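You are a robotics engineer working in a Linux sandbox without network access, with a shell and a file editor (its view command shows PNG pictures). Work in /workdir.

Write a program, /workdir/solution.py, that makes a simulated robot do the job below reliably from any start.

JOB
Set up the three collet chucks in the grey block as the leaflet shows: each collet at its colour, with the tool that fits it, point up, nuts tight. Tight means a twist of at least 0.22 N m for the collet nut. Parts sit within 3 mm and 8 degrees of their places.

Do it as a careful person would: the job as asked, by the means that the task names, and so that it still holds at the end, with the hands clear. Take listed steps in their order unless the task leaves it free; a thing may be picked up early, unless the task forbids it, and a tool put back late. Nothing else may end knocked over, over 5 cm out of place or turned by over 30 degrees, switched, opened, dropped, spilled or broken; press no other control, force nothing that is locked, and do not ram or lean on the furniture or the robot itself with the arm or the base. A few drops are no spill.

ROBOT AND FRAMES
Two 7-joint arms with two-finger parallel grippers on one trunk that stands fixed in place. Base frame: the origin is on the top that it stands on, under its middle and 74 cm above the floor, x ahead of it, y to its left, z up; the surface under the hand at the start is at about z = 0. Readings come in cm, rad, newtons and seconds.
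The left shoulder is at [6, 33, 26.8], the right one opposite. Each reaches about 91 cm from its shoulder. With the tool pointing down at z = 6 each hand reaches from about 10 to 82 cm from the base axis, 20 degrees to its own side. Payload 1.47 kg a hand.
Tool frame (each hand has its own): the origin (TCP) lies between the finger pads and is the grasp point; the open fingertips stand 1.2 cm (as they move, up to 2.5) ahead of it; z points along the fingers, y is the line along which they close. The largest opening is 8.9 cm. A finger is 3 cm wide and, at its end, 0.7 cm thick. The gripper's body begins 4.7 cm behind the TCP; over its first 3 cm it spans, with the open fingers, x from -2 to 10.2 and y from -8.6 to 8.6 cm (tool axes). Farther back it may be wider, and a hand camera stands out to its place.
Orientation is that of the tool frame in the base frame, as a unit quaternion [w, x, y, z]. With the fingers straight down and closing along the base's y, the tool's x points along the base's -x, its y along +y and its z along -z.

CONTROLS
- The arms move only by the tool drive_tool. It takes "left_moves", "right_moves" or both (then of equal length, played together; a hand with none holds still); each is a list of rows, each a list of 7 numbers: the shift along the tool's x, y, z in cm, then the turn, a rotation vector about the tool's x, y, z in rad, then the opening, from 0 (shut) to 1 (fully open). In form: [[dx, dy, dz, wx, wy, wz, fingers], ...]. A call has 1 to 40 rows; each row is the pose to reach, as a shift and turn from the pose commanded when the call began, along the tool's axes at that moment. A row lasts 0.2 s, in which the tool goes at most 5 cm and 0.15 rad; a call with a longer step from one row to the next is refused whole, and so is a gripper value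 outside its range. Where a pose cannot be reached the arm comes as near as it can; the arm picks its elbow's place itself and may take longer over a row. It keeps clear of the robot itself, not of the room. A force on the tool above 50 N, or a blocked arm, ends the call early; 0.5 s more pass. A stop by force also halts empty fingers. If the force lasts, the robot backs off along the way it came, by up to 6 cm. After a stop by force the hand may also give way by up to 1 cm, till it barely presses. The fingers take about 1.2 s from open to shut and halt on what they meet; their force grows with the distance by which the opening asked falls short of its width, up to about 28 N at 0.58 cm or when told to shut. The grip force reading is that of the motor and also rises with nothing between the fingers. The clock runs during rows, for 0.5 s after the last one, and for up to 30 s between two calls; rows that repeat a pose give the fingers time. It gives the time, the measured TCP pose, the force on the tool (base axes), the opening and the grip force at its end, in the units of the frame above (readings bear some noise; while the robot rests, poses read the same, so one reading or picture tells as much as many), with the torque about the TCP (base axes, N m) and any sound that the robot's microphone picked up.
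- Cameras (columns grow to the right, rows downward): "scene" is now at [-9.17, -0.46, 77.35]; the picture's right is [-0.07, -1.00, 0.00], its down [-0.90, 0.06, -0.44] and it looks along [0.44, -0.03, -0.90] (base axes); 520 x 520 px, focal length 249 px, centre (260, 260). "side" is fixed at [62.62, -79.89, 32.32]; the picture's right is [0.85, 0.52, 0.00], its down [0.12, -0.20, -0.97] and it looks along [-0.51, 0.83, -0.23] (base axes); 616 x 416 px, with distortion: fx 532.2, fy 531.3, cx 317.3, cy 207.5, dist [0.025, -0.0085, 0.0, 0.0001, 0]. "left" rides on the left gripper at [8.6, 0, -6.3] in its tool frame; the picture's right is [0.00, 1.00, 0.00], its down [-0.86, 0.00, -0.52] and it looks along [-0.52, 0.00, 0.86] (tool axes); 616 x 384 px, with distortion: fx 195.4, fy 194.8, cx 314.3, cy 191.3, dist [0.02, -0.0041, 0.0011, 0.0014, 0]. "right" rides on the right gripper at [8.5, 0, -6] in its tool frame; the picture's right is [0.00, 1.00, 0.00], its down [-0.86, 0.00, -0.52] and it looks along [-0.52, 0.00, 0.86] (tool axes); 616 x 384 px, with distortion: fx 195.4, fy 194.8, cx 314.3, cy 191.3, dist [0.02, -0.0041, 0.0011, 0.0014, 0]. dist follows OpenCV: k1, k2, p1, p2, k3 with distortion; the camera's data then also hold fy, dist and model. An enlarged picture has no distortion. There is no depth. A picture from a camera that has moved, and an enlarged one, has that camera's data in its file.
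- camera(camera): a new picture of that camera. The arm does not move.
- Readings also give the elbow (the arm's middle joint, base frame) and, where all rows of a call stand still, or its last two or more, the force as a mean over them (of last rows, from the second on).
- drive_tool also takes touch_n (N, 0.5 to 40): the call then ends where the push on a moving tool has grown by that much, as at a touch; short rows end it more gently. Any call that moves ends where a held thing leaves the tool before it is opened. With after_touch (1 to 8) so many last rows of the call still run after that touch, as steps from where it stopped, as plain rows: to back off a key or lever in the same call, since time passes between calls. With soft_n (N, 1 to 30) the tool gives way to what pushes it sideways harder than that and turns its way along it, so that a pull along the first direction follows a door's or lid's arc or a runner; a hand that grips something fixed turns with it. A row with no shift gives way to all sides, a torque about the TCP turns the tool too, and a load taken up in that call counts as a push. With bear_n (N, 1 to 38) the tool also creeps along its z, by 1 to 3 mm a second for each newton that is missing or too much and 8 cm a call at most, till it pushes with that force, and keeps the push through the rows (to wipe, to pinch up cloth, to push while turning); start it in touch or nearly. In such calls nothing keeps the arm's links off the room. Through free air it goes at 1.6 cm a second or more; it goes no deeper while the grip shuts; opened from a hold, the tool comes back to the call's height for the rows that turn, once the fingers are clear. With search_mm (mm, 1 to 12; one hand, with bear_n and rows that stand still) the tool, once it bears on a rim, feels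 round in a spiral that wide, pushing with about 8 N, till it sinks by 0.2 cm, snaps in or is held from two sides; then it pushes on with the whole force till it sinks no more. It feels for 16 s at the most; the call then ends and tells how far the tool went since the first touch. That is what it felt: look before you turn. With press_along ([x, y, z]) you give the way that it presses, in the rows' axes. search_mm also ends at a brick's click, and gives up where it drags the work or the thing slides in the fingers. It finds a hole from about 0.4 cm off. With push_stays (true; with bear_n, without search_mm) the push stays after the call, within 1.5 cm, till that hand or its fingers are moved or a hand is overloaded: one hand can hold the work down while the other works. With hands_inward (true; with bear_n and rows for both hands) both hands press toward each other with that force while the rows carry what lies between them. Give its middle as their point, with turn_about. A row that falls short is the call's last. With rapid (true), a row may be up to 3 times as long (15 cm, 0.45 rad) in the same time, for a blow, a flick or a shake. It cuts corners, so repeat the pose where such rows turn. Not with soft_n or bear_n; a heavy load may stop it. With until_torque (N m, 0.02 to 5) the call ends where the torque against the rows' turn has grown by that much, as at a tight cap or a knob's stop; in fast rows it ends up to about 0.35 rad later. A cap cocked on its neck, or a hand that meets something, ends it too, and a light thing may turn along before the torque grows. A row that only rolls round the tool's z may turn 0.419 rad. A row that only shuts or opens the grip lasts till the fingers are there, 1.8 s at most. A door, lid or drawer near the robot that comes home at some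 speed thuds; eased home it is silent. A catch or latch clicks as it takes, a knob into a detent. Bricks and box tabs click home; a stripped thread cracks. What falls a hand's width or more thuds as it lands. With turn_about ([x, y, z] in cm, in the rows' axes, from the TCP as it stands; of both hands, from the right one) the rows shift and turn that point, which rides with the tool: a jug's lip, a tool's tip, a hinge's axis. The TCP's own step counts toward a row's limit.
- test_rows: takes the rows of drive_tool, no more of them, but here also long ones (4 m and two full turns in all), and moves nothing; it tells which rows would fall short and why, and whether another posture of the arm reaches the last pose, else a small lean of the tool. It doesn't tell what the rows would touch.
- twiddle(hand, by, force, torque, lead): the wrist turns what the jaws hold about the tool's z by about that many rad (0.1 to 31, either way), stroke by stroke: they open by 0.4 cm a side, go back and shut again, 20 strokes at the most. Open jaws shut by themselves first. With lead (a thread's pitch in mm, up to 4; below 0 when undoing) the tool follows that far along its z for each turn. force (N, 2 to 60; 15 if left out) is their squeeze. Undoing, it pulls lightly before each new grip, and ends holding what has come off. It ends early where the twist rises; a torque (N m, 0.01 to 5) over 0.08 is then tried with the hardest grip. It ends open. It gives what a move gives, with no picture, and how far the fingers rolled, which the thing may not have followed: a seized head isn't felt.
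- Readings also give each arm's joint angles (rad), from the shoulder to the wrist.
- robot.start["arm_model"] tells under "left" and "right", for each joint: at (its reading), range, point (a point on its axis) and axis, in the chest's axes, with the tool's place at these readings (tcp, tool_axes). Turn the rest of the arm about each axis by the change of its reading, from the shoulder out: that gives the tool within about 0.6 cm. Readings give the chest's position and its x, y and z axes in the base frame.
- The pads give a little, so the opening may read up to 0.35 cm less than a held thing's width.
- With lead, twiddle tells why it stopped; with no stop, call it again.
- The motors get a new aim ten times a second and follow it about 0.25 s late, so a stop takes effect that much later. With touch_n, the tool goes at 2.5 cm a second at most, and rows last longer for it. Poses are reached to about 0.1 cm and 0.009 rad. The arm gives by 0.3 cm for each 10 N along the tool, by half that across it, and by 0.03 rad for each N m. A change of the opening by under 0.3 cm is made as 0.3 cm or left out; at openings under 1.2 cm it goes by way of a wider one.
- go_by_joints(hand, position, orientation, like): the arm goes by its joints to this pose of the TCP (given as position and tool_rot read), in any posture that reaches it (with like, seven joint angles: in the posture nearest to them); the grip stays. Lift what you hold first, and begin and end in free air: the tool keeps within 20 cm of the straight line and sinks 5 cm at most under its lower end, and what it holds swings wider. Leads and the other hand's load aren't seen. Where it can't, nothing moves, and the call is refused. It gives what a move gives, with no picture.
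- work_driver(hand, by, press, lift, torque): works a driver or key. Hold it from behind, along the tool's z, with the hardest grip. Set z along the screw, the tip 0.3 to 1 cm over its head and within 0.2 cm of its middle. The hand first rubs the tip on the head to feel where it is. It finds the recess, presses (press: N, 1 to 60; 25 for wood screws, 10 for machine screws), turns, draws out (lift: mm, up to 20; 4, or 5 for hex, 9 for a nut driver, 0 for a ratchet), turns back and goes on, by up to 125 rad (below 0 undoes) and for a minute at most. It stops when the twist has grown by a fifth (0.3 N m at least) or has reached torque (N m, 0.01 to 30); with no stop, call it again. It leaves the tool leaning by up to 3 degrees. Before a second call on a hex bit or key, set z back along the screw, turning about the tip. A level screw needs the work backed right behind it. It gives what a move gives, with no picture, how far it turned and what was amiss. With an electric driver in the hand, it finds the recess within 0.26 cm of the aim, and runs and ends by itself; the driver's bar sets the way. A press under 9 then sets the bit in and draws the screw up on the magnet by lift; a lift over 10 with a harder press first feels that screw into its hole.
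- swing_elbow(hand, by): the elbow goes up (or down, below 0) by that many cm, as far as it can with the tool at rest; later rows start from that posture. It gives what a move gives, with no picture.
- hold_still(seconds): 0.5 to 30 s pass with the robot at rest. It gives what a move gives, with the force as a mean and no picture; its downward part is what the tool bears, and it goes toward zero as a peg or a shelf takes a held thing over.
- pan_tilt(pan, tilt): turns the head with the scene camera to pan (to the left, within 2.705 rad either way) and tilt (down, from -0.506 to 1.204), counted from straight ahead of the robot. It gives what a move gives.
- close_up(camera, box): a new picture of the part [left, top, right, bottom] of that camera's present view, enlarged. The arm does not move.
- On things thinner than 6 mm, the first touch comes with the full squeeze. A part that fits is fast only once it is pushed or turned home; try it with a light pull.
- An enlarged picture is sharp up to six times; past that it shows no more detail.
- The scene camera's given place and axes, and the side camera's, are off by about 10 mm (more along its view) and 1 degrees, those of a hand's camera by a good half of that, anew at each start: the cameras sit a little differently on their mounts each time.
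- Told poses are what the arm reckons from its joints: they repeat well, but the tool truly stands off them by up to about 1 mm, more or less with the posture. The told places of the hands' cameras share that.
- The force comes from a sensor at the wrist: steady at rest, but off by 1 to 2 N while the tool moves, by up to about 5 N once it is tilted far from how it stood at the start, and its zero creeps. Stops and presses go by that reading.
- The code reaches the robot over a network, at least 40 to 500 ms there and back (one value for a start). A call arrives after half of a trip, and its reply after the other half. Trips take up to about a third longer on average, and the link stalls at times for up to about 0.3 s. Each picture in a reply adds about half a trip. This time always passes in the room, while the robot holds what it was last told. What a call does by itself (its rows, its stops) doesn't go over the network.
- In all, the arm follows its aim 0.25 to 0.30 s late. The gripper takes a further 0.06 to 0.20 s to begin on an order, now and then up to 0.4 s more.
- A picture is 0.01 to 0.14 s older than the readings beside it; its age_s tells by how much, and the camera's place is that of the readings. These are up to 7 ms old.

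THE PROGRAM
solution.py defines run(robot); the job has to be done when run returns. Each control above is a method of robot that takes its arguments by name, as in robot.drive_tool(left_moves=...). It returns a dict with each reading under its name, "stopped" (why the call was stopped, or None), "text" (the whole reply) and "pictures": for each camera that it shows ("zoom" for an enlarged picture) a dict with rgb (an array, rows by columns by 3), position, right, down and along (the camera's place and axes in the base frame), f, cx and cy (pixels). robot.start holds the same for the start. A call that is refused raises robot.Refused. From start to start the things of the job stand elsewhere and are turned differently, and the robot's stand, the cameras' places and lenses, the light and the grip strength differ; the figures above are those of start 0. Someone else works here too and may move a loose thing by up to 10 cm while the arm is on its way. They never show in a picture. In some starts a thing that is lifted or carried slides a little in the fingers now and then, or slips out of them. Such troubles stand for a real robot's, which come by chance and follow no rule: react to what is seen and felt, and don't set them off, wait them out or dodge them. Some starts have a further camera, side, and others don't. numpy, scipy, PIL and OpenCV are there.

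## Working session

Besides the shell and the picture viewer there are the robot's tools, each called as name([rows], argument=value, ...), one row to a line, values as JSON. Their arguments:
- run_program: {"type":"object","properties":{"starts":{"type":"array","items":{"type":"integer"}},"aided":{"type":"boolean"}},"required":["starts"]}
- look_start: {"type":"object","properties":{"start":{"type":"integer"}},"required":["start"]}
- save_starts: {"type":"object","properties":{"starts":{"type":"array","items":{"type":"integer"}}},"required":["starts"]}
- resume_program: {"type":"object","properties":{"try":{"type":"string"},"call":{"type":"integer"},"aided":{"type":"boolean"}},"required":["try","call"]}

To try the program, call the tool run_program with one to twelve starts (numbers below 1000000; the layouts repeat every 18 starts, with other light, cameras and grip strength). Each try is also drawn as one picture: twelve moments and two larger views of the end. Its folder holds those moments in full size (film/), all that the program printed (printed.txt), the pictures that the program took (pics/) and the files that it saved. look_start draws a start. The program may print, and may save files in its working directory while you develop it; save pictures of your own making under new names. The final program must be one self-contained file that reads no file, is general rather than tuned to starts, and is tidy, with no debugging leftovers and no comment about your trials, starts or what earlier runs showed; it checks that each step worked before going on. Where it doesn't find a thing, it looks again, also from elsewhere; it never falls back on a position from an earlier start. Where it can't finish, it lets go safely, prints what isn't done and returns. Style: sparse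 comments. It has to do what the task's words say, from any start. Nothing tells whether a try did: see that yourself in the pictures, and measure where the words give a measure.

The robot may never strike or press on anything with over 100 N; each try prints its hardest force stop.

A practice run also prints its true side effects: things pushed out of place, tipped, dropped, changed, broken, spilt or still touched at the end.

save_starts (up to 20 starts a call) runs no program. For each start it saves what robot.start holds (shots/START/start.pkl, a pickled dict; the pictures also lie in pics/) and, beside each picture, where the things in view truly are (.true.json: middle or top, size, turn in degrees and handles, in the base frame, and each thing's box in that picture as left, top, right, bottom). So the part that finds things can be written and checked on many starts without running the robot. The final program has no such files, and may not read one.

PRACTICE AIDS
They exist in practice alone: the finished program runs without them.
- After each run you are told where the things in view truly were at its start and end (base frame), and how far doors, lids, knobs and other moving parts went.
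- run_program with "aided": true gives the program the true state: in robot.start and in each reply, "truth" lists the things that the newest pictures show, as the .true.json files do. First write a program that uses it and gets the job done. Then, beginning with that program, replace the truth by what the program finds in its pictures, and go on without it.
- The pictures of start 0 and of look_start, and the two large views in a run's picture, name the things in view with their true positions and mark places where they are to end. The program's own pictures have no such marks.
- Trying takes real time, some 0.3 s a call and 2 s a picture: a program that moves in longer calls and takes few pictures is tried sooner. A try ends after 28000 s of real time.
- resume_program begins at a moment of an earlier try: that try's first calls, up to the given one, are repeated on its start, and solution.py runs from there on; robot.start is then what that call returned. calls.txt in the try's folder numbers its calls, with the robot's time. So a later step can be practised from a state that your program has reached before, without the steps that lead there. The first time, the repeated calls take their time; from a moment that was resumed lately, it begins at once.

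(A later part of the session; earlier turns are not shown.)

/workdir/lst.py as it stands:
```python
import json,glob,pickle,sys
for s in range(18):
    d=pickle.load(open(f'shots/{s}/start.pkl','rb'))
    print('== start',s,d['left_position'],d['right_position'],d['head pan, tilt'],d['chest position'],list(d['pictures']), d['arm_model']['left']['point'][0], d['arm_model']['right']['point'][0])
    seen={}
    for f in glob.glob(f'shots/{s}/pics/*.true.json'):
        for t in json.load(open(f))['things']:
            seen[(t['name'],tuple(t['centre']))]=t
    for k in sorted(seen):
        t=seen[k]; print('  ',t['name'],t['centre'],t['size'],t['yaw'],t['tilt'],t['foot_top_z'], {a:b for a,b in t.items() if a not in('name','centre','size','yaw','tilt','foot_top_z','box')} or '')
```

View /workdir/v/a.png

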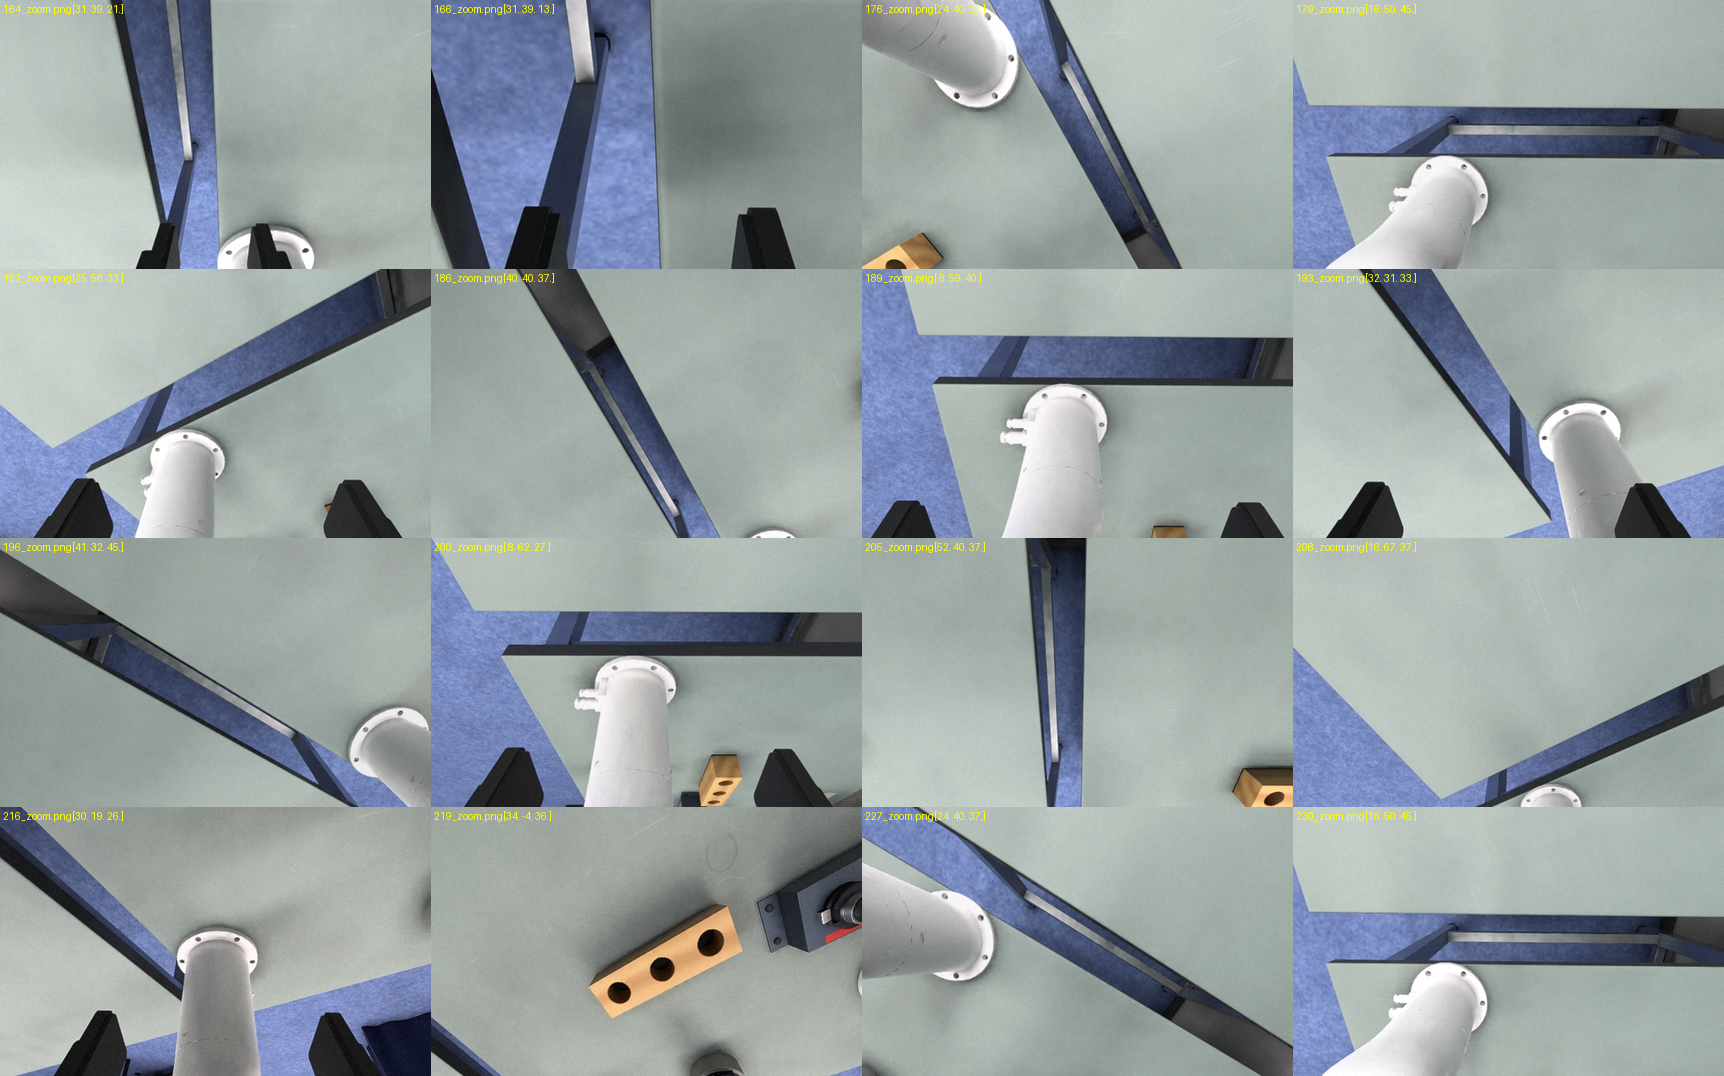

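```bash
cd /workdir; python3 lst.py 2>/dev/null | head -80; cat fake.py
```

```text
== start 0 [35.87, 29.3, 33.03] [39.04, -3.3, 33.79] [-0.066, 1.117] [-0.02, -0.0, 26.8] ['scene', 'right', 'left', 'side'] [6.0, 33.0, 0.0] [6.0, -33.0, 0.0]
   black tap [46.2, -28.4, 4.9] [1.2, 1.2, 8.8] -95.0 0 [0.5, 9.3] 
   blue collet [19.3, -36.3, 1.7] [2.0, 2.0, 3.4] 56.0 0 [0.0, 3.4] 
   chuck carrier block [30.5, 24.0, 2.7] [20.0, 5.8, 5.4] -90.0 0 [0.0, 5.4] 
   collet chuck [14.3, 20.5, 4.8] [4.3, 4.6, 9.6] -136.0 0 [0.0, 9.6] 
   collet chuck [20.7, 10.9, 2.2] [4.3, 4.6, 9.6] 33.0 79 [-1.7, 6.1] 
   collet chuck [22.0, 19.7, 4.8] [4.3, 4.6, 9.6] 158.0 0 [0.0, 9.6] 
   collet chuck leaflet [53.6, 1.2, 13.3] [42.0, 19.3, 26.5] -106.0 0 [0.0, 26.5] 
   collet nut [17.9, -19.4, 1.0] [3.8, 3.8, 2.0] 176.0 0 [0.0, 2.1] 
   collet nut [28.3, -34.3, 1.0] [3.8, 3.8, 2.0] -47.0 0 [0.0, 2.1] 
   collet nut [37.6, -26.4, 1.0] [3.8, 3.8, 2.0] 49.0 0 [0.0, 2.1] 
   drill block [45.8, -33.1, 1.5] [14.0, 4.0, 3.0] -95.0 0 [0.0, 3.0] 
   gold drill [45.8, -33.1, 4.9] [0.8, 0.8, 8.8] -95.0 0 [0.5, 9.3] 
   red collet [25.8, -27.0, 1.7] [2.0, 2.0, 3.4] 135.0 0 [0.0, 3.4] 
   silver reamer [45.4, -37.9, 4.9] [1.0, 1.0, 8.8] -95.0 0 [0.5, 9.3] 
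   yellow collet [7.5, -14.3, 1.7] [2.0, 2.0, 3.4] 96.0 0 [0.0, 3.4] 
== start 1 [38.97, 41.45, 34.91] [46.19, 1.89, 35.14] [0.201, 1.141] [-0.0, -0.0, 26.81] ['scene', 'right', 'left', 'side'] [6.0, 33.0, 0.0] [6.0, -33.0, 0.0]
   black tap [49.1, -14.1, 4.9] [1.2, 1.2, 8.8] -107.0 0 [0.5, 9.3] 
   blue collet [6.9, -22.0, 1.7] [2.0, 2.0, 3.4] -61.0 0 [0.0, 3.4] 
   chuck carrier block [30.5, 34.0, 2.7] [20.0, 5.8, 5.4] -90.0 0 [0.0, 5.4] 
   collet chuck [19.3, 34.7, 4.8] [4.3, 4.6, 9.6] -175.0 0 [0.0, 9.6] 
   collet chuck [36.9, 25.8, 4.8] [4.3, 4.6, 9.6] 82.0 0 [0.0, 9.6] 
   collet chuck [43.6, 24.6, 4.8] [4.3, 4.6, 9.6] 170.0 0 [0.0, 9.6] 
   collet chuck leaflet [61.0, 17.9, 13.3] [42.0, 19.3, 26.5] -96.0 0 [0.0, 26.5] 
   collet nut [26.7, -21.3, 1.0] [3.8, 3.8, 2.0] -102.0 0 [0.0, 2.1] 
   collet nut [38.9, -19.3, 1.0] [3.8, 3.8, 2.0] 171.0 0 [0.0, 2.1] 
   collet nut [40.9, -5.6, 1.0] [3.8, 3.8, 2.0] 135.0 0 [0.0, 2.1] 
   drill block [47.7, -18.7, 1.5] [14.0, 4.0, 3.0] -107.0 0 [0.0, 3.0] 
   gold drill [47.7, -18.7, 4.9] [0.8, 0.8, 8.8] -107.0 0 [0.5, 9.3] 
   red collet [6.0, -10.2, 1.7] [2.0, 2.0, 3.4] 57.0 0 [0.0, 3.4] 
   silver reamer [46.3, -23.3, 4.9] [1.0, 1.0, 8.8] -107.0 0 [0.5, 9.3] 
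   yellow collet [14.8, -7.9, 1.7] [2.0, 2.0, 3.4] 5.0 0 [0.0, 3.4] 
== start 2 [37.5, 11.17, 34.27] [34.78, -18.02, 33.89] [-0.319, 1.051] [0.01, -0.01, 26.8] ['scene', 'right', 'left', 'side'] [6.0, 33.0, 0.0] [6.0, -33.0, 0.0]
   black tap [40.4, -33.1, 4.9] [1.2, 1.2, 8.8] -92.0 0 [0.5, 9.3] 
   blue collet [15.9, -46.7, 1.7] [2.0, 2.0, 3.4] 11.0 0 [0.0, 3.4] 
   chuck carrier block [18.9, 9.2, 2.7] [20.0, 5.8, 5.4] -72.0 0 [0.0, 5.4] 
   collet chuck [18.9, 9.2, 5.4] [4.3, 4.6, 9.6] -72.0 0 [0.6, 10.2] 
   collet chuck [39.8, 11.4, 4.8] [4.3, 4.6, 9.6] 152.0 0 [0.0, 9.6] 
   collet chuck [40.4, 0.4, 4.8] [4.3, 4.6, 9.6] -152.0 0 [0.0, 9.6] 
   collet chuck leaflet [64.8, -21.8, 13.3] [42.0, 19.3, 26.5] -91.0 0 [0.0, 26.5] 
   collet nut [23.0, -40.0, 1.0] [3.8, 3.8, 2.0] -89.0 0 [0.0, 2.1] 
   collet nut [46.9, -32.0, 1.0] [3.8, 3.8, 2.0] 82.0 0 [0.0, 2.1] 
   collet nut [47.9, -58.5, 1.0] [3.8, 3.8, 2.0] 149.0 0 [0.0, 2.1] 
   drill block [40.3, -37.9, 1.5] [14.0, 4.0, 3.0] -92.0 0 [0.0, 3.0] 
   gold drill [40.3, -37.9, 4.9] [0.8, 0.8, 8.8] -92.0 0 [0.5, 9.3] 
   red collet [16.6, -33.8, 1.7] [2.0, 2.0, 3.4] -151.0 0 [0.0, 3.4] 
   silver reamer [40.1, -42.7, 4.9] [1.0, 1.0, 8.8] -92.0 0 [0.5, 9.3] 
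   yellow collet [17.8, -25.7, 1.7] [2.0, 2.0, 3.4] -82.0 0 [0.0, 3.4] 
== start 3 [38.81, -5.54, 33.51] [6.86, -73.01, 27.98] [-0.646, 1.068] [-0.0, 0.0, 26.8] ['scene', 'right', 'left', 'side'] [6.0, 33.0, 0.0] [6.0, -33.0, 0.0]
   black tap [40.6, -48.7, 4.9] [1.2, 1.2, 8.8] -84.0 0 [0.5, 9.3] 
   blue collet [2.4, -60.3, 1.7] [2.0, 2.0, 3.4] 170.0 0 [0.0, 3.4] 
   chuck carrier block [25.5, -1.0, 2.7] [20.0, 5.8, 5.4] -90.0 0 [0.0, 5.4] 
   collet chuck [13.0, -1.0, 4.8] [4.3, 4.6, 9.6] -78.0 0 [0.0, 9.6] 
   collet chuck [39.1, -22.6, 4.8] [4.3, 4.6, 9.6] 92.0 0 [0.0, 9.6] 
   collet chuck [43.3, -5.3, 4.8] [4.3, 4.6, 9.6] 174.0 0 [0.0, 9.6] 
   collet chuck leaflet [57.4, -37.8, 13.3] [42.0, 19.3, 26.5] -86.0 0 [0.0, 26.5] 
   collet nut [29.7, -37.3, 1.0] [3.8, 3.8, 2.0] -92.0 0 [0.0, 2.1] 
   collet nut [33.3, -57.9, 1.0] [3.8, 3.8, 2.0] 2.0 0 [0.0, 2.1] 
   collet nut [38.7, -66.2, 1.0] [3.8, 3.8, 2.0] -124.0 0 [0.0, 2.1] 
   gold drill [41.1, -53.5, 4.9] [0.8, 0.8, 8.8] -84.0 0 [0.5, 9.3] 
   red collet [10.4, -43.0, 1.7] [2.0, 2.0, 3.4] -157.0 0 [0.0, 3.4] 
   silver reamer [41.6, -58.3, 4.9] [1.0, 1.0, 8.8] -84.0 0 [0.5, 9.3] 
   yellow collet [17.1, -41.1, 1.7] [2.0, 2.0, 3.4] -111.0 0 [0.0, 3.4] 
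== start 4 [39.08, 2.92, 33.13] [11.96, -72.56, 35.67] [-0.419, 1.007] [0.0, -0.01, 26.79] ['scene', 'right', 'left', 'side'] [6.0, 33.0, 0.0] [6.0, -33.0, 0.0]
   black tap [45.3, -49.5, 4.9] [1.2, 1.2, 8.8] -103.0 0 [0.5, 9.3] 
   blue collet [35.0, -56.5, 1.7] [2.0, 2.0, 3.4] 89.0 0 [0.0, 3.4] 
   chuck carrier block [17.9, 7.5, 2.7] [20.0, 5.8, 5.4] -68.0 0 [0.0, 5.4] 
   collet chuck [26.4, -4.9, 2.2] [4.3, 4.6, 9.6] 56.0 74 [-2.2, 6.5] 
   collet chuck [28.6, 5.1, 2.2] [4.3, 4.6, 9.6] -72.0 74 [-2.2, 6.5] 
   collet chuck [47.1, 5.4, 4.8] [4.3, 4.6, 9.6] 158.0 0 [0.0, 9.6] 
   collet chuck leaflet [57.6, -23.9, 13.3] [42.0, 19.3, 26.5] -92.0 0 [0.0, 26.5] 
   collet nut [17.5, -39.9, 1.0] [3.8, 3.8, 2.0] -19.0 0 [0.0, 2.1] 
   collet nut [31.9, -50.6, 1.0] [3.8, 3.8, 2.0] -83.0 0 [0.0, 2.1] 
   collet nut [40.4, -66.3, 1.0] [3.8, 3.8, 2.0] -118.0 0 [0.0, 2.1] 
   gold drill [44.3, -54.2, 4.9] [0.8, 0.8, 8.8] -103.0 0 [0.5, 9.3] 
   red collet [13.0, -49.7, 1.7] [2.0, 2.0, 3.4] -122.0 0 [0.0, 3.4] 
   silver reamer [43.2, -58.9, 4.9] [1.0, 1.0, 8.8] -103.0 0 [0.5, 9.3] 
   yellow collet [34.8, -41.6, 1.7] [2.0, 2.0, 3.4] 64.0 0 [0.0, 3.4] 
== start 5 [39.52, 42.19, 35.76] [39.11, 2.53, 35.78] [-0.005, 1.129] [0.01, 0.0, 26.8] ['scene', 'right', 'left', 'side'] [6.0, 33.0, 0.0] [6.0, -33.0, 0.0]
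   black tap [41.6, -3.8, 4.9] [1.2, 1.2, 8.8] -67.0 0 [0.5, 9.3] 
# kinematic stand-in for planning tests:  python3 fake.py LAYOUTS
import sys,json
import lg; from lg import *
def truth(n):
    T={}
    for f in glob.glob(f'/workdir/shots/{n%18}/pics/*.true.json'):
        for t in json.load(open(f))['things']: T[t['name'],tuple(np.round(t['centre']))]=t
    return list(T.values())
def true_things(n,rng):
    out=[]
    for t in truth(n):
        sh=BY.get(t['name'],BLOCK); R=rot(Z*rad(t['yaw']+(90 if sh in(CARRIER,RACK,LEAFLET,CHUCK) else 0)))
        if t['tilt']>45: R=rot(Z*rad(LYING.get((n,round(t['centre'][0])),t['yaw'])))@rot(Y*rad(t['tilt']))@rot(Z*rng.uniform(0,0.001))
        T=pose(np.array(t['centre'])-R@Z*sh.length/2,R)
        if t['tilt']>45: T=sh.settled(T)
        if sh is LEAFLET: T[2,3]=0
        out.append(Thing(sh,T,0.3))
    return out
LYING={(0, 21): 130, (4, 29): 2, (4, 26): -46, (6, 15): 61, (7, 19): 144, (10, 23): -175, (11, 18): -176, (11, 37): 17, (14, 50): 31, (16, 26): 111}
BLOCKS={0:(27,-5),1:(27,5),2:(27,-20),3:(22,-30),4:(27,-25),5:(27,5),6:(22,-20),7:(22,-10),8:(27,-15),9:(27,-15),10:(27,5),11:(27,-15),12:(27,-15),13:(27,-5),14:(27,-10),15:(27,-5),16:(27,-10),17:(27,-15)}
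class Refused(Exception): pass
class Fake:
    Refused=Refused
    def __init__(s,n):
        s.start=pickle.load(open(f'/workdir/shots/{n}/start.pkl','rb')); s.t=0; s.calls=0; s.job=None
        chest=pose(s.start["chest position"], np.transpose(s.start["chest axes"]))
        s.ch={h:Chain(s.start['arm_model'][h],chest) for h in('left','right')}
        s.q={h:np.array(s.start[h+'_joint angles']) for h in s.ch}; s.w={h:8.88 for h in s.ch}; s.grab=3; s.start.update(s.read())
    def T(s,h): return s.ch[h].tools(s.q[h][None])[0]
    def read(s,stopped=None):
        r=dict(stopped=stopped,text=''); s.calls+=1
        for h in s.ch:
            T=s.T(h); x,y,z,w=Rotation.from_matrix(T[:3,:3]).as_quat()
            r.update({h+'_position':T[:3,3],h+'_tool_rot':[w,x,y,z],h+'_joint angles':s.q[h],h+'_width':s.w[h],h+'_ft_force':[0,0,0],h+'_torque':[0,0,0]})
        return r
    def play(s,a):
        h='left' if 'left_moves' in a else 'right'; rows=np.array(a[h+'_moves']); T0=s.T(h); q=s.q[h][None]; ok=True; last=T0
        for r in rows:
            T=T0@pose(r[:3],rot(r[3:6]))
            for U in between(last,T,3,.15): q,m=s.ch[h].solve(q,U[None],4)
            ok&=m[0]<.3; last=T
        return h,q[0],ok,rows
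    def drive_tool(s,**a):
        h,q,ok,rows=s.play(a); s.q[h]=q; s.t+=.2*len(rows)+.8
        P=[pose()]+[pose(r[:3],rot(r[3:6])) for r in rows]
        for A,B in zip(P,P[1:]):
            D=inverse(A)@B; assert norm(D[:3,3])<=5 and norm(rotvec(D[:3,:3]))<=.15,D
        if not ok: say('   fell short')
        s.w[h]=rows[-1,6]*8.88 or s.grab
        return s.read()
    def test_rows(s,**a): return dict(text='every row is in reach' if s.play(a)[2] else 'short')
    def go_by_joints(s,hand,position,orientation,like):
        w,x,y,z=orientation; q,m=s.ch[hand].solve(np.array([like]),pose(position,Rotation.from_quat([x,y,z,w]).as_matrix())[None],10)
        s.t+=3; s.q[hand]=q[0]; return s.read()
    def hold_still(s,seconds): s.t+=seconds; return s.read()
    def twiddle(s,**a): s.t+=80; return s.read('torque asked for')
LOG=[]
def say(*a): LOG.append(' '.join(map(str,a))); VERBOSE and print(*a)
VERBOSE=False
lg.print=lambda *a:say('!!',*a)
Camera.take=lambda s,p:View.__new__(View)
View.T=np.eye(4)
World.observe=lambda s,v:None
World.refine=lambda s,*a:1.0
Job.locate=lambda *a:None
lg.spun_to_slots=lambda v,T:T
Job.measure_grip=lambda *a:1.0
Job.examine=lambda j,s,p,f=0:j.seat_pose(s,p.seat)
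Camera.calibrate=lambda s,p:setattr(s,'calibrated',True)
Job.employ=lambda j,h,p:j.use(h)
_pick=Job.pick
def pick(j,s,*a): say('== pick',s.name,s.part.shape.name); return _pick(j,s,*a)
Job.pick=pick
_go=Hand.go
def go(h,routes,*a,**k):
    t=time.time(); r=_go(h,routes,*a,**k); c=sys._getframe(1).f_code.co_name
    if r and isinstance(r.tag,Hold): h.robot.grab=r.tag.width
    if c!='park' or not r: say(('go' if r and r.cost<4 else '!! go'),c,h.name,f'FAILED {len(routes)}' if not r else f'{r.poses[-1][:3,3].round(1)} yaw {np.degrees(bearing(-r.poses[-1][:3,0])):.0f} pitch {np.degrees(np.arcsin(r.poses[-1][2,0])):.0f} cost {r.cost:.1f} J6 {h.q[5]:.1f}',f'{time.time()-t:.1f}s')
    return r
Hand.go=go
def make(n,seed=0):
    r=Fake(n); j=Job(r); j.world.things=true_things(n,np.random.default_rng(seed))
    run=f'024_{n}' if n<9 else f'025_{n}'; W=unstate([e for e in entries(run) if 'checkpoint' in e][-1]['state'])[0]['world']
    j.world.things+=[t for t in W.things if t.shape is not BLOCK and j.world.missing(t.shape) and all(norm((t.middle-u.middle)[:2])>2 for u in j.world.every(t.shape))]
    if not j.world.every(BLOCK): j.world.things.append(Thing(BLOCK,pose((*BLOCKS[n],0))))
    for t in j.world.things:
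        if t.shape in TOOLS: t.holder=j.world.every(RACK)[0]
    j.bare[:]=1
    j.search=lambda done,*a:done()
    return r,j
if __name__=='__main__':
    VERBOSE='v' in sys.argv
    for n in np.ravel(eval(sys.argv[1])).tolist():
        LOG.clear(); t=time.time(); r,j=make(n)
        try: j.do()
        except Trouble as e: say('!! STOP',e)
        print('layout',n,f'{time.time()-t:.0f}s calls {r.calls} sim {r.t:.0f}s undone {len(j.undone())}')
        if not VERBOSE:
            out=[f'{p} | {l}' for k,l in enumerate(LOG) if '!!' in l for p in [[x for x in LOG[:k] if '==' in x][-1]]]
            print('\n'.join(list(dict.fromkeys(re.sub(r' [\d.]+s$','',o) for o in out))[:8]))
```

```bash
cd /workdir; sed -n 122,182p runs/032_start114/say.txt | cut -c1-230 | awk '!/TEST/ || ++n<8'; echo; sed -n 58,100p runs/032_start113/say.txt | cut -c1-200
```

```text
[223 p46 505s] SABOTAGE drop yellow collet [ 12.41 -23.6   18.39]
[224 p46 506s] ['heard: thud, thud']
[225 p46 507s] !! yellow: the yellow collet slipped out of the fingers
[230 p46 512s] go look right [ 14.8 -23.2  28.5] yaw 180 pitch 0 cost 1.5
[232 p47 514s]  refine grey block sup 0.77 [ 22.16 -19.9   -0.  ] 
[232 p47 517s] observe eye [ 23. -24.  35.] missing []
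[232 p47 517s] go approach right FAILED
[234 p47 520s] go approach left FAILED
[236 p47 522s] go approach right FAILED
[238 p47 524s] go approach left FAILED
[240 p47 528s] go approach right FAILED
[242 p47 530s] go approach left FAILED
[245 p47 558s] TEST (row 1: the arm would meet the robot's body; short by 3.4 cm and 0.052 rad; no clear posture reaches the last pose from here)
[246 p47 559s] TEST (row 1: the arm would meet the robot's body; short by 4.6 cm and 0.332 rad; no clear posture reaches the last pose from here)
[247 p47 559s] TEST (row 1: the arm would meet the robot's body; short by 3.7 cm and 0.262 rad; no clear posture reaches the last pose from here; it does with the tool tu
[248 p47 561s] TEST (row 1: the arm would meet the robot's body; short by 3.7 cm and 0.262 rad; no clear posture reaches the last pose from here; it does with the tool tu
[249 p47 561s] TEST (row 1: the arm would meet the robot's body; short by 3.7 cm and 0.262 rad; no clear posture reaches the last pose from here; it does with the tool tu
[250 p47 562s] TEST (row 1: the arm would meet the robot's body; short by 3.4 cm and 0.052 rad; no clear posture reaches the last pose from here)
[251 p47 562s] TEST (row 1: the arm would meet the robot's body; short by 4.6 cm and 0.332 rad; no clear posture reaches the last pose from here)
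[284 p47 582s] go approach right FAILED
[286 p47 584s] go approach left FAILED
[291 p47 590s] go look right [ 20.3 -48.9  15.8] yaw -60 pitch 30 cost 2.3
[292 p48 591s]  refine grey block sup 0.84 [ 22.01 -20.2   -0.  ] 
[292 p48 594s] observe eye [ 19. -45.  26.] missing []
[292 p48 594s] !! yellow: the yellow collet is out of reach
[292 p48 594s] go approach right FAILED
[294 p48 597s] go approach left FAILED
[296 p48 598s] go approach right FAILED

[132 p29 268s]  refine chuck sup 0.67 [40.35 14.05  0.85] true-est [ 0.06  0.06 -0.11] tilt 75/73.6 yaw 51.0
[135 p29 273s] STOPPED drive_tool stopped in row 8 (left hand): the held thing left the tool; the commanded pose is now the measured one 0.96 8.89
[136 p29 274s] !! yellow: the chuck slipped out of the fingers
[141 p29 278s] go look left [46.6  5.8 27.7] yaw -60 pitch 15 cost 0.8
[143 p30 280s]  refine grey block sup 0.76 [26.83  5.15 -0.  ] 
[143 p30 287s] observe eye [44. 12. 36.] missing []
[143 p30 287s] go approach left FAILED
[145 p30 293s] go approach right FAILED
[145 p30 293s] go approach right FAILED
[147 p30 294s] go approach left FAILED
[147 p30 295s] go approach left FAILED
[149 p30 297s] go approach right FAILED
[151 p30 302s] go approach right [34.4  5.7  3.7] yaw -100 pitch 1 cost 6.9
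[153 p31 304s]  refine grey block sup 0.71 [27.    5.06 -0.  ] 
[153 p31 312s] observe eye [38. 14. 21.] missing []
[155 p32 316s]  refine chuck sup 0.78 [34.05  9.13  0.86] true-est [-0.08 -0.02 -0.11] tilt 75/73.7 yaw -69.5
[156 p32 317s]  feel False tcp [34.58  5.84  6.9 ] foot None F [0.8, 0.9, 0.4] w 3.85
[156 p32 317s] !! yellow: the fingers met something at the chuck
[157 p32 319s] go approach right FAILED
[159 p32 323s] go approach left FAILED
[159 p32 323s] go approach left FAILED
[161 p32 324s] go approach right FAILED
[161 p32 326s] go approach right FAILED
[163 p32 329s] go approach left FAILED
[168 p32 333s] go approach left [34.5  5.8  3.7] yaw -100 pitch 2 cost 6.9
[170 p33 335s]  refine grey block sup 0.79 [26.91  5.08 -0.  ] 
[170 p33 336s] observe eye [39. 13. 22.] missing []
[172 p34 339s]  refine chuck sup 0.63 [34.02  9.09  0.85] true-est [ 0.03  0.03 -0.05] tilt 75/74.2 yaw -1.2
[173 p34 340s]  feel False tcp [34.41  5.71  7.17] foot None F [1.2, -0.2, 1.1] w 3.85
[173 p34 340s] !! yellow: the fingers met something at the chuck
[174 p34 343s] go approach left FAILED
[176 p34 348s] go approach right FAILED
[178 p34 353s] go approach right [34.4  5.7  3.7] yaw -101 pitch 3 cost 7.0
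[180 p35 355s]  refine grey block sup 0.73 [27.01  5.07 -0.  ] 
[180 p35 358s] observe eye [39. 13. 22.] missing []
[182 p36 363s]  refine chuck sup 0.80 [34.09  9.15  0.85] true-est [-0.04 -0.02 -0.01] tilt 75/74.7 yaw -0.0
[183 p36 364s]  feel False tcp [34.58  5.73  6.94] foot None F [0.3, 0.4, -0.1] w 3.85
[183 p36 364s] !! yellow: the fingers met something at the chuck
[184 p36 366s] go approach right FAILED
[186 p36 370s] go approach left FAILED
[186 p36 370s] go approach left FAILED
[188 p36 371s] go approach right FAILED
[188 p36 373s] go approach right FAILED
```

```bash
cd /workdir; python3 lg.py 032_113:30,31,32,34 032_114:47,48 cols=3 gamma=0.7; cat t6.py t7.py
```

```text
# planning in awkward places with the kinematic stand-in
from fake import *
import fake
fake.VERBOSE=True; Job.forget=lambda j,t:None
def case(n,stage,k,shape,T):
    r,j=make(n)
    for s in j.sockets:
        for st in range(stage+(j.sockets.index(s)<k)):
            t=j.world.every(s.part.shape)[0]; t.holder=s; t.T=j.seat_pose(s,s.part.seat); j.world.expect_in_rack(t.shape,False); j.confirm(s,True)
    t=j.world.every(shape)[0]; t.T=T; t.holder=None; t.error=.13
    for u in j.world.things:
        if u.shape is not LEAFLET: u.error=.15
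    print('CASE',n,shape.name); t0=time.time(); [j.fill(x) for x in j.sockets*2 if x.filled==stage]; print('filled',j.sockets[k].filled>stage,round(time.time()-t0))
def lying(shape,x,y,yaw):
    R=rot(Z*rad(yaw))@rot(Y*np.pi/2); return shape.settled(pose(np.array([x,y,0])-R@shape.middle,R))
if __name__=='__main__':
    case(9,2,0,TOOLS[0],lying(TOOLS[0],52.2,-26.5,86))
from t6 import *
r,j=make(9); sh=TOOLS[0]
t=j.world.every(sh)[0]; t.T=lying(sh,52.2,-26.5,86); t.holder=None
j.world.things=[u for u in j.world.things if u is t or u.shape in (RACK,LEAFLET,BLOCK)]
for u in j.world.things: u.error=.15; print(u.shape.name,u.T[:3,3],np.degrees(bearing(u.T[:3,0])))
R=grip_routes(t,True); print(len(R))
out=[]
for r_ in R: out.append([hand_gap(r_.poses[1],u.solids(),r_.width) for u in j.world.things if u is not t]+[r_.tag.low,np.degrees(lean(r_.poses[1])),r_.width,r_.cost])
out=np.array(out); print([u.shape.name for u in j.world.things if u is not t]); print(out[np.argsort(-out[:,:3].min(1))[:8]])
```

View /workdir/v/a.png

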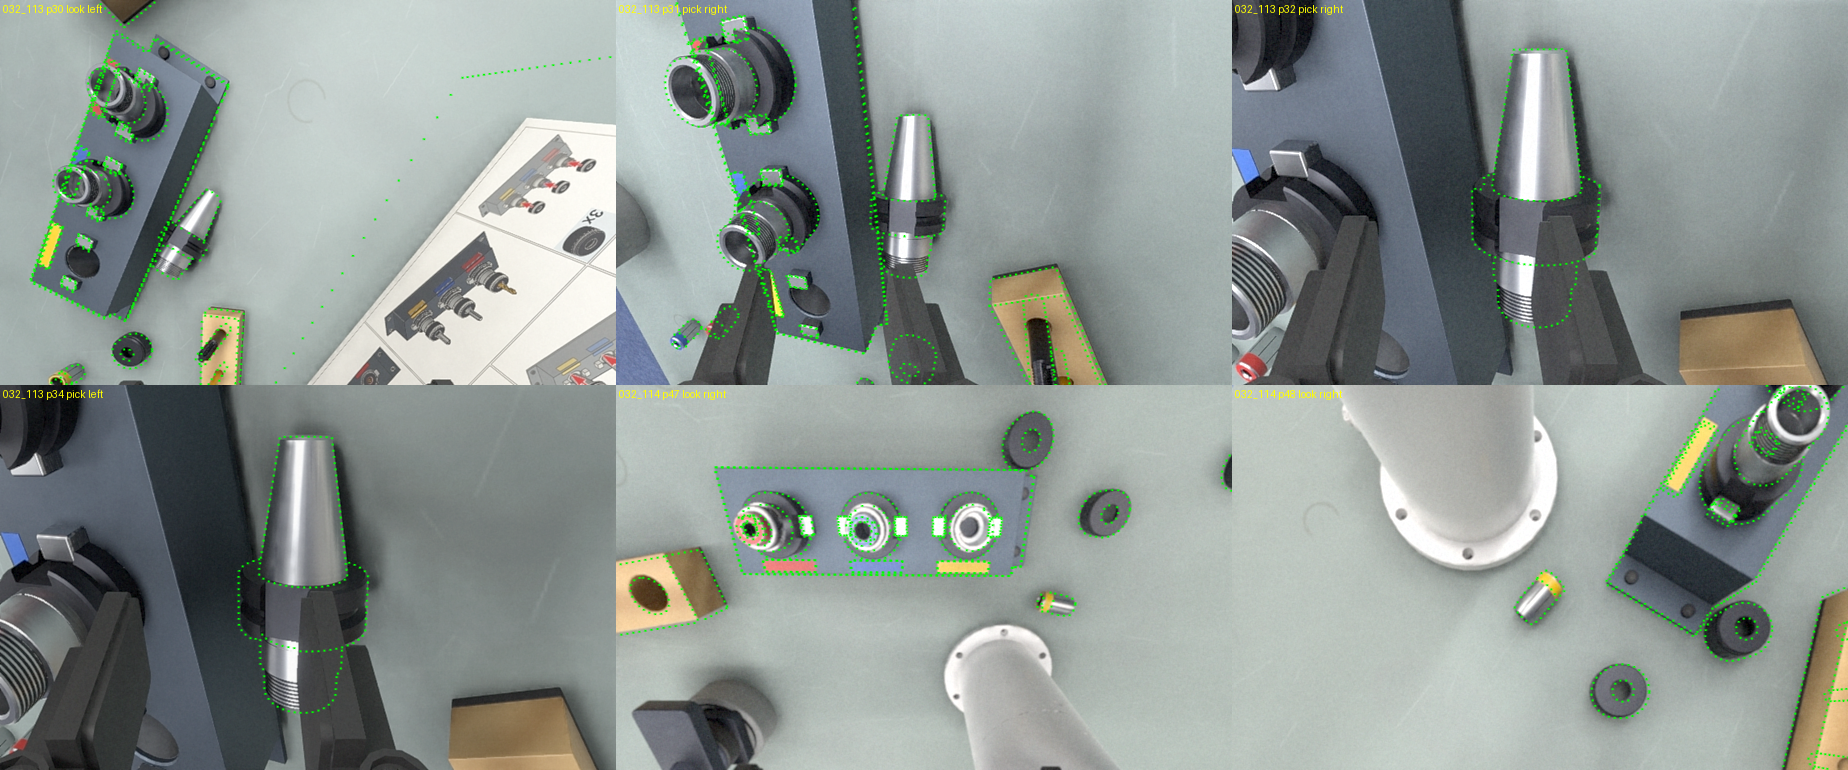

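```bash
cd /workdir; for s in 112 117 118 115 119; do echo "=== $s"; grep -n -E "SABOTAGE|!!" runs/032_start$s/say.txt | cut -c1-140 | awk '{k=$0; sub(/^[^]]*\] /,"",k); if(k!=p) print; p=k}' | head -24; done; echo; grep -B3 -h -E "left the tool" runs/03[012]_start*/say.txt | grep -E "left the tool|go (insert|free_hand|approach)|refine" | cut -c1-150 | head -70
```

```text
=== 112
22:[39 p11 143s] !! red: the chuck is not where it was
30:[51 p14 171s] !! red: a part has been moved
36:[65 p16 193s] !! red: the chuck slipped out of the fingers
41:[81 p18 219s] SABOTAGE drop chuck [ 24.2  -11.25  17.87]
42:[83 p18 221s] !! red: the chuck slipped out of the fingers
45:[90 p19 236s] !! red: a part has been moved
85:[160 p33 408s] !! red: the red collet slipped out of the fingers
103:[198 p40 488s] SABOTAGE drop blue collet [ 30.64 -32.15  18.1 ]
105:[200 p40 490s] !! blue: the blue collet slipped out of the fingers
139:[261 p52 619s] SABOTAGE drop gold drill [ 32.77 -35.04  17.07]
141:[263 p52 622s] !! red: the gold drill slipped out of the fingers
219:[388 p81 1057s] SABOTAGE drop nut [ 39.25 -56.5   16.29]
222:[390 p81 1059s] !! yellow: the nut slipped out of the fingers
252:[452 p97 1160s] !! yellow: the nut was not found
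399:[681 p158 1564s] !! yellow: the nut is not where it was
425:[719 p170 1632s] !! yellow: the nut was not found
764:[1223 p326 2519s] !! Stopped: the nut could not be set in at yellow.
765:[1225 p326 2523s] !! Not done: nut at yellow, tightening at yellow.
=== 117
34:[76 p19 166s] SABOTAGE drop chuck [27.49 -9.88 20.95]
35:[78 p19 168s] !! blue: the chuck slipped out of the fingers
72:[154 p35 332s] !! yellow: the chuck was not found
453:[753 p192 1800s] !! yellow: the chuck is out of reach
483:[775 p199 1851s] !! Stopped: the chuck could not be set in at yellow.
484:[778 p199 1856s] !! Not done: red collet at red, gold drill at red, nut at red, blue collet at blue, silver reamer at blue, nut at blue,
=== 118
46:[87 p22 202s] SABOTAGE drop chuck [24.85 34.08 21.32]
48:[89 p22 204s] !! yellow: the chuck slipped out of the fingers
65:[123 p29 265s] SABOTAGE drop red collet [17.23 -0.59 17.16]
67:[125 p29 267s] !! red: the red collet slipped out of the fingers
146:[252 p52 476s] SABOTAGE drop black tap [ 38.73 -11.92  18.89]
148:[254 p52 477s] !! yellow: the black tap slipped out of the fingers
153:[264 p54 493s] !! yellow: the black tap is out of reach
194:[327 p68 619s] !! yellow: the black tap was not found
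201:[341 p71 636s] !! yellow: the fingers did not close on the black tap
208:[349 p73 656s] !! yellow: the black tap is out of reach
243:[407 p87 766s] !! yellow: the black tap was not found
250:[420 p90 785s] !! yellow: the fingers did not close on the black tap
255:[428 p92 797s] !! yellow: the black tap is out of reach
279:[451 p99 829s] !! Stopped: the black tap could not be set in at yellow.
280:[454 p99 833s] !! Not done: nut at red, nut at blue, black tap at yellow, nut at yellow, tightening at red, tightening at blue, tighteni
=== 115
29:[70 p17 195s] SABOTAGE drop chuck [16.22  3.   18.31]
30:[72 p17 197s] !! red: the chuck slipped out of the fingers
46:[103 p23 262s] !! blue: the chuck slipped out of the fingers
64:[134 p29 316s] !! blue: the chuck stands too high
147:[245 p40 546s] SABOTAGE drop red collet [ 15.06 -15.77  19.46]
149:[247 p40 548s] !! red: the red collet slipped out of the fingers
170:[278 p46 615s] !! red: the red collet is not where it was
180:[289 p49 632s] !! red: the red collet is out of reach
188:[302 p50 684s] !! red: a part has been moved
192:[307 p51 695s] !! red: the red collet is out of reach
200:[315 p52 711s] !! red: a part has been moved
249:[393 p67 892s] !! red: the red collet has to be taken anew for the red place
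271:[432 p74 976s] SABOTAGE drop gold drill [ 27.42 -10.01  21.11]
273:[434 p74 978s] !! red: the gold drill slipped out of the fingers
289:[455 p77 1014s] !! red: a part has been moved
341:[542 p97 1251s] SABOTAGE drop nut [ 25.11 -22.88  18.32]
343:[544 p97 1253s] !! blue: the nut slipped out of the fingers
373:[597 p105 1423s] !! yellow: the nut is out of reach
434:[709 p119 1568s] !! yellow: the nut was not found
442:[730 p122 1600s] !! yellow: a part has been moved
451:[744 p122 1612s] !! yellow: the nut is out of reach
489:[817 p127 1691s] !! yellow: the nut slipped out of the fingers
508:[855 p134 1821s] !! All three chucks are set up.
=== 119
20:[38 p10 115s] !! red: the chuck is not where it was
36:[79 p20 181s] !! red: the chuck stands too high
49:[104 p24 230s] SABOTAGE drop chuck [34.17  5.33 21.15]
51:[106 p24 232s] !! blue: the chuck slipped out of the fingers
54:[113 p25 248s] !! blue: a part has been moved
67:[133 p30 281s] !! blue: the chuck stands too high
81:[162 p34 336s] !! yellow: the fingers met something at the chuck
96:[185 p39 378s] !! yellow: the chuck stands too high
111:[215 p43 436s] !! red: the red collet slipped out of the fingers
130:[257 p50 522s] SABOTAGE drop blue collet [ 26.94 -24.31  18.1 ]
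131:[259 p50 524s] !! blue: the blue collet slipped out of the fingers
184:[353 p70 694s] SABOTAGE drop black tap [ 33.44 -22.89  19.22]
186:[355 p70 696s] !! yellow: the black tap slipped out of the fingers
228:[435 p83 922s] SABOTAGE drop nut [ 28.97 -33.54  19.27]
230:[437 p83 924s] !! blue: the nut slipped out of the fingers
253:[476 p92 1060s] !! yellow: the fingers met something at the nut
264:[501 p96 1092s] !! yellow: the nut slipped out of the fingers
272:[516 p99 1113s] !! yellow: the nut is not where it was
312:[600 p106 1483s] !! All three chucks are set up.

[30 p7 102s]  refine grey block sup 0.84 [ 27.13 -14.95  -0.  ] 
[32 p8 119s]  refine chuck sup 0.76 [33.01 -0.58  0.96] true-est [-0.05 -0.02 -0.02] tilt 74/74.8 yaw -32.4
[35 p8 125s] STOPPED drive_tool stopped in row 8 (right hand): the held thing left the tool; the commanded pose is now the measured one 8.88 1.68
[73 p19 207s] go approach left [42.2 26.2  9.4] yaw 75 pitch 0 cost 0.0
[77 p21 213s]  refine chuck sup 0.81 [41.76 26.04  0.  ] true-est [0.14 0.16 0.  ] tilt 0/0.0 yaw -0.9
[82 p21 224s] STOPPED drive_tool stopped in row 9 (left hand): the held thing left the tool; the commanded pose is now the measured one 0.0 4.65
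[217 p50 532s]  refine grey block sup 0.86 [ 27.31 -10.24  -0.  ] 
[219 p51 537s]  refine drill block sup 0.97 [ 47.42 -28.13  -0.  ] 
[224 p51 547s] STOPPED drive_tool stopped in row 6 (right hand): the held thing left the tool; the commanded pose is now the measured one 4.55 0.0
[114 p28 299s] go approach right [ 26.9 -48.9   4.7] yaw -120 pitch 0 cost 0.0
[118 p30 305s]  refine blue collet sup 0.75 [ 26.72 -48.91   0.  ] true-est [-0.02 -0.09  0.  ] tilt 0/0.0
[123 p30 313s] STOPPED drive_tool stopped in row 8 (right hand): the held thing left the tool; the commanded pose is now the measured one 4.19 0.0
[57 p14 182s] go approach right [27.8 -6.6  3.8] yaw -50 pitch 24 cost 1.4
[61 p16 188s]  refine chuck sup 0.60 [23.49 -1.4   0.84] true-est [-0.01  0.   -0.1 ] tilt 74/72.2 yaw 24.7
[64 p16 193s] STOPPED drive_tool stopped in row 7 (right hand): the held thing left the tool; the commanded pose is now the measured one 8.88 1.36
[154 p32 398s]  refine grey block sup 0.87 [ 27.11 -25.28  -0.  ] 
[156 p33 403s]  refine red collet sup 0.79 [ 13.02 -49.7    0.  ] true-est [-0.02 -0.    0.  ] tilt 0/0.0
[159 p33 408s] STOPPED drive_tool stopped in row 7 (right hand): the held thing left the tool; the commanded pose is now the measured one 8.88 0.0
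[56 p15 134s] go approach left [45.6 17.6  9.4] yaw 75 pitch 0 cost 0.0
[60 p17 145s]  refine chuck sup 0.88 [45.65 17.7   0.  ] true-est [-0.05  0.1   0.  ] tilt 0/0.0 yaw 0.7
[63 p17 150s] STOPPED drive_tool stopped in row 9 (left hand): the held thing left the tool; the commanded pose is now the measured one 0.0 8.89
[69 p17 156s] go approach left [46.  39.   9.4] yaw 75 pitch 0 cost 0.0
[73 p19 163s]  refine chuck sup 0.86 [45.96 39.03  0.  ] true-est [-0.06  0.07  0.  ] tilt 0/0.0 yaw 0.2
[76 p19 167s] STOPPED drive_tool stopped in row 7 (left hand): the held thing left the tool; the commanded pose is now the measured one 0.0 8.89
[130 p28 265s]  refine grey block sup 0.95 [27.16  5.03 -0.  ] 
[132 p29 268s]  refine chuck sup 0.67 [40.35 14.05  0.85] true-est [ 0.06  0.06 -0.11] tilt 75/73.6 yaw 51.0
[135 p29 273s] STOPPED drive_tool stopped in row 8 (left hand): the held thing left the tool; the commanded pose is now the measured one 0.96 8.89
[93 p21 241s] go approach left [37.7 27.5  9.4] yaw 75 pitch 0 cost 0.0
[97 p23 251s]  refine chuck sup 0.84 [37.59 27.64  0.  ] true-est [0.01 0.06 0.  ] tilt 0/0.0 yaw -0.5
[102 p23 261s] STOPPED drive_tool stopped in row 14 (left hand): the held thing left the tool; the commanded pose is now the measured one 0.0 8.88
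[807 p125 1672s] go approach right [  7.1 -44.2   3.3] yaw -160 pitch 58 cost 8.7
[811 p127 1678s]  refine nut sup 0.62 [  8.65 -41.62   1.88] true-est [ 0.02 -0.02  0.02] tilt 90/90.0
[816 p127 1690s] STOPPED drive_tool stopped in row 18 (right hand): the held thing left the tool; the commanded pose is now the measured one 8.88 0.0
[207 p42 420s]  refine grey block sup 0.82 [ 26.99 -15.31  -0.  ] 
[209 p43 428s]  refine red collet sup 0.89 [ 21.47 -41.34   0.  ] true-est [0.03 0.04 0.  ] tilt 0/0.0
[214 p43 435s] STOPPED drive_tool stopped in row 6 (right hand): the held thing left the tool; the commanded pose is now the measured one 4.55 0.0
[491 p94 1078s] go approach right [ 16.6 -35.9   3. ] yaw -15 pitch 60 cost 3.1
[495 p96 1084s]  refine nut sup 1.00 [ 15.4  -35.56   0.  ] true-est [ 0.1  -0.04 -0.02] tilt 0/0.0
[500 p96 1091s] STOPPED drive_tool stopped in row 6 (right hand): the held thing left the tool; the commanded pose is now the measured one 3.55 0.55
```

```bash
cd /workdir; sed -n 30,75p runs/032_start117/say.txt | cut -c1-170 | grep -v "grey block"; sed -n 14,24p runs/032_start112/say.txt | cut -c1-170;  sed -n 14,21p runs/032_start119/say.txt | cut -c1-170; sed -n 146,156p runs/032_start118/say.txt | cut -c1-170; python3 lg.py 032_112:10,11 032_119:9,10 032_118:53,54 032_117:20,21,22 cols=3 gamma=0.7
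```

```text
[67 p17 149s] go approach left [47.2  5.7  9.4] yaw 75 pitch 0 cost 0.0
[69 p18 154s] observe eye [45. -3. 28.] missing []
[71 p19 158s]  refine chuck sup 0.85 [47.07  5.59  0.  ] true-est [0.03 0.01 0.  ] tilt 0/0.0 yaw -0.7
[76 p19 166s] go insert left [ 27.4 -10.3  25.5] yaw 75 pitch -5 cost 0.0
[76 p19 166s] SABOTAGE drop chuck [27.49 -9.88 20.95]
[78 p19 168s] !! blue: the chuck slipped out of the fingers
[85 p19 176s] go approach left [13.6 23.6  9.8] yaw 120 pitch -40 cost 1.5
[87 p20 179s] observe eye [19. 14. 21.] missing ['chuck']
[89 p21 183s]  refine chuck sup 0.72 [13.15 24.16  0.  ] true-est [ 0.05 -0.06  0.  ] tilt 0/0.0 yaw 0.4
[94 p21 195s] go insert left [ 27.4 -14.2  11.9] yaw -113 pitch -40 cost 0.0
[95 p22 196s]  fit chuck sup 0.89 foot [ 27.08 -14.9   11.81] d [0.05 0.02 0.05] deg [-0.2  0.3  0. ]
[95 p22 196s]  GRIP prior true-est [ 0.08  0.   -0.09] tilt 0/0.1 yaw 0.1 | post true-est [ 0.04  0.   -0.12] tilt 0/0.2 yaw 0.0
[96 p22 204s]  feel False tcp [ 27.26 -14.29  10.41] foot [ 26.96 -15.09   0.62] F [0.9, -2.2, -1.8] w 3.08
[99 p23 207s]  SIGHT True chuck sup 0.73 dz -0.01 true-est [0.04 0.06 0.09] tilt 1/0.0 yaw -5.3
[99 p23 207s] ===== fill yellow 0
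[101 p23 211s] go look left [14.9 23.8 28.9] yaw 180 pitch 0 cost 0.8
[103 p24 216s] observe eye [23. 24. 35.] missing ['chuck']
[104 p24 218s] TEST (row 20: the arm would meet the robot's body; short by 0.2 cm and 0.227 rad; another posture of the arm reaches the last pose)
[109 p24 226s] go look right [22.3 23.9 22.6] yaw 150 pitch -15 cost 3.8
[111 p25 230s] observe eye [30. 19. 25.] missing ['chuck']
[116 p25 240s] go look left [26.1 27.2 36.6] yaw 150 pitch 15 cost 0.9
[117 p26 244s] observe eye [32. 24. 45.] missing ['chuck']
[119 p26 248s] go look left [ 4.2 49.9 32.6] yaw -90 pitch 0 cost 3.4
[120 p27 249s] observe eye [ 4. 58. 39.] missing ['chuck']
[125 p27 256s] go look right [18.5 14.1 44.8] yaw 120 pitch 0 cost 4.5
[126 p28 261s] observe eye [22.  7. 50.] missing ['chuck']
[128 p28 264s] go look right [ 13.1 -12.6  26.1] yaw 120 pitch 0 cost 0.7
[129 p29 267s] observe eye [ 17. -20.  31.] missing ['chuck']
[132 p29 272s] go look right [35.5 20.3 37.9] yaw 150 pitch -15 cost 5.6
[133 p30 276s] observe eye [43. 16. 41.] missing ['chuck']
[138 p30 285s] go look left [21.9 52.8 27.6] yaw -30 pitch 15 cost 0.2
[139 p31 291s] observe eye [16. 56. 36.] missing ['chuck']
[141 p31 296s] go look left [36.5 -9.4 24.4] yaw -120 pitch 30 cost 0.5
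[142 p32 299s] observe eye [38. -6. 34.] missing ['chuck']
[144 p32 303s] go look left [21.9 35.8 32.6] yaw 180 pitch 0 cost 3.4
[145 p33 314s] observe eye [30. 36. 39.] missing ['chuck']
[148 p33 320s] go look left [ 9.7  3.5 27.6] yaw 30 pitch 15 cost 2.2
[149 p34 323s] observe eye [ 4. -0. 36.] missing ['chuck']
[153 p34 328s] go look left [21.4 51.8 24.8] yaw 180 pitch 0 cost 0.7
[154 p35 332s] observe eye [30. 52. 31.] missing ['chuck']
[154 p35 332s] !! yellow: the chuck was not found
[156 p35 336s] go look left [14.9 23.8 28.9] yaw 180 pitch 0 cost 0.8
[157 p36 341s] observe eye [23. 24. 35.] missing ['chuck']
[162 p36 350s] go look right [22.3 23.9 22.6] yaw 150 pitch -15 cost 3.8
[32 p8 118s] go look right [ 55.  -47.5  29.6] yaw 30 pitch 30 cost 0.5
[33 p9 119s]  refine grey block sup 0.90 [ 26.98 -25.07  -0.  ] 
[33 p9 125s] observe eye [ 51. -50.  40.] missing []
[33 p9 125s] ===== fill red 0
[35 p9 133s] go approach right [27.9 -6.5  4.3] yaw 130 pitch -28 cost 1.2
[37 p10 139s] observe eye [ 35. -15.  18.] missing []
[39 p11 143s]  refine chuck sup 0.36 [23.15 -1.22  0.84] true-est [ 0.22 -0.22 -0.03] tilt 74/73.1 yaw 69.5
[39 p11 143s]  refine chuck sup 0.34 [23.31 -1.07  0.84] true-est [ 0.15 -0.3  -0.02] tilt 74/73.3 yaw -87.9
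[39 p11 143s] !! red: the chuck is not where it was
[42 p11 149s] go approach right [30.5  5.2  3.9] yaw -177 pitch -15 cost 1.6
[44 p12 156s] observe eye [41.  6. 20.] missing []
[28 p8 89s] ===== fill red 0
[34 p8 106s] go approach right [38.9  1.1  4.2] yaw -163 pitch -20 cost 1.4
[36 p9 107s]  refine grey block sup 0.82 [ 27.08 -14.8   -0.  ] 
[36 p9 111s] observe eye [49.  4. 19.] missing []
[38 p10 115s]  refine chuck sup 0.26 [32.78 -0.45  0.84] true-est [ 0.2  -0.03 -0.11] tilt 74/72.2 yaw -21.1
[38 p10 115s]  refine chuck sup 0.22 [32.87 -0.42  0.84] true-est [ 0.13 -0.05 -0.13] tilt 74/71.9 yaw -21.3
[38 p10 115s] !! red: the chuck is not where it was
[39 p10 117s] go approach right FAILED
[252 p52 476s] SABOTAGE drop black tap [ 38.73 -11.92  18.89]
[253 p52 477s] ['heard: thud']
[254 p52 477s] !! yellow: the black tap slipped out of the fingers
[259 p52 482s] go look right [36.4 -5.4 27. ] yaw 120 pitch 15 cost 0.2
[261 p53 488s] observe eye [ 40. -12.  36.] missing []
[263 p53 491s] go look right [39.2 -2.9 12.6] yaw 120 pitch 15 cost 0.2
[264 p54 493s] observe eye [ 43. -10.  22.] missing []
[264 p54 493s] !! yellow: the black tap is out of reach
[265 p54 495s] !! yellow: the black tap is out of reach
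[267 p54 497s] go look right [41.9 -7.8 28.5] yaw 180 pitch 0 cost 1.5
[268 p55 498s]  refine grey block sup 0.84 [27.25  5.05 -0.  ] 
```

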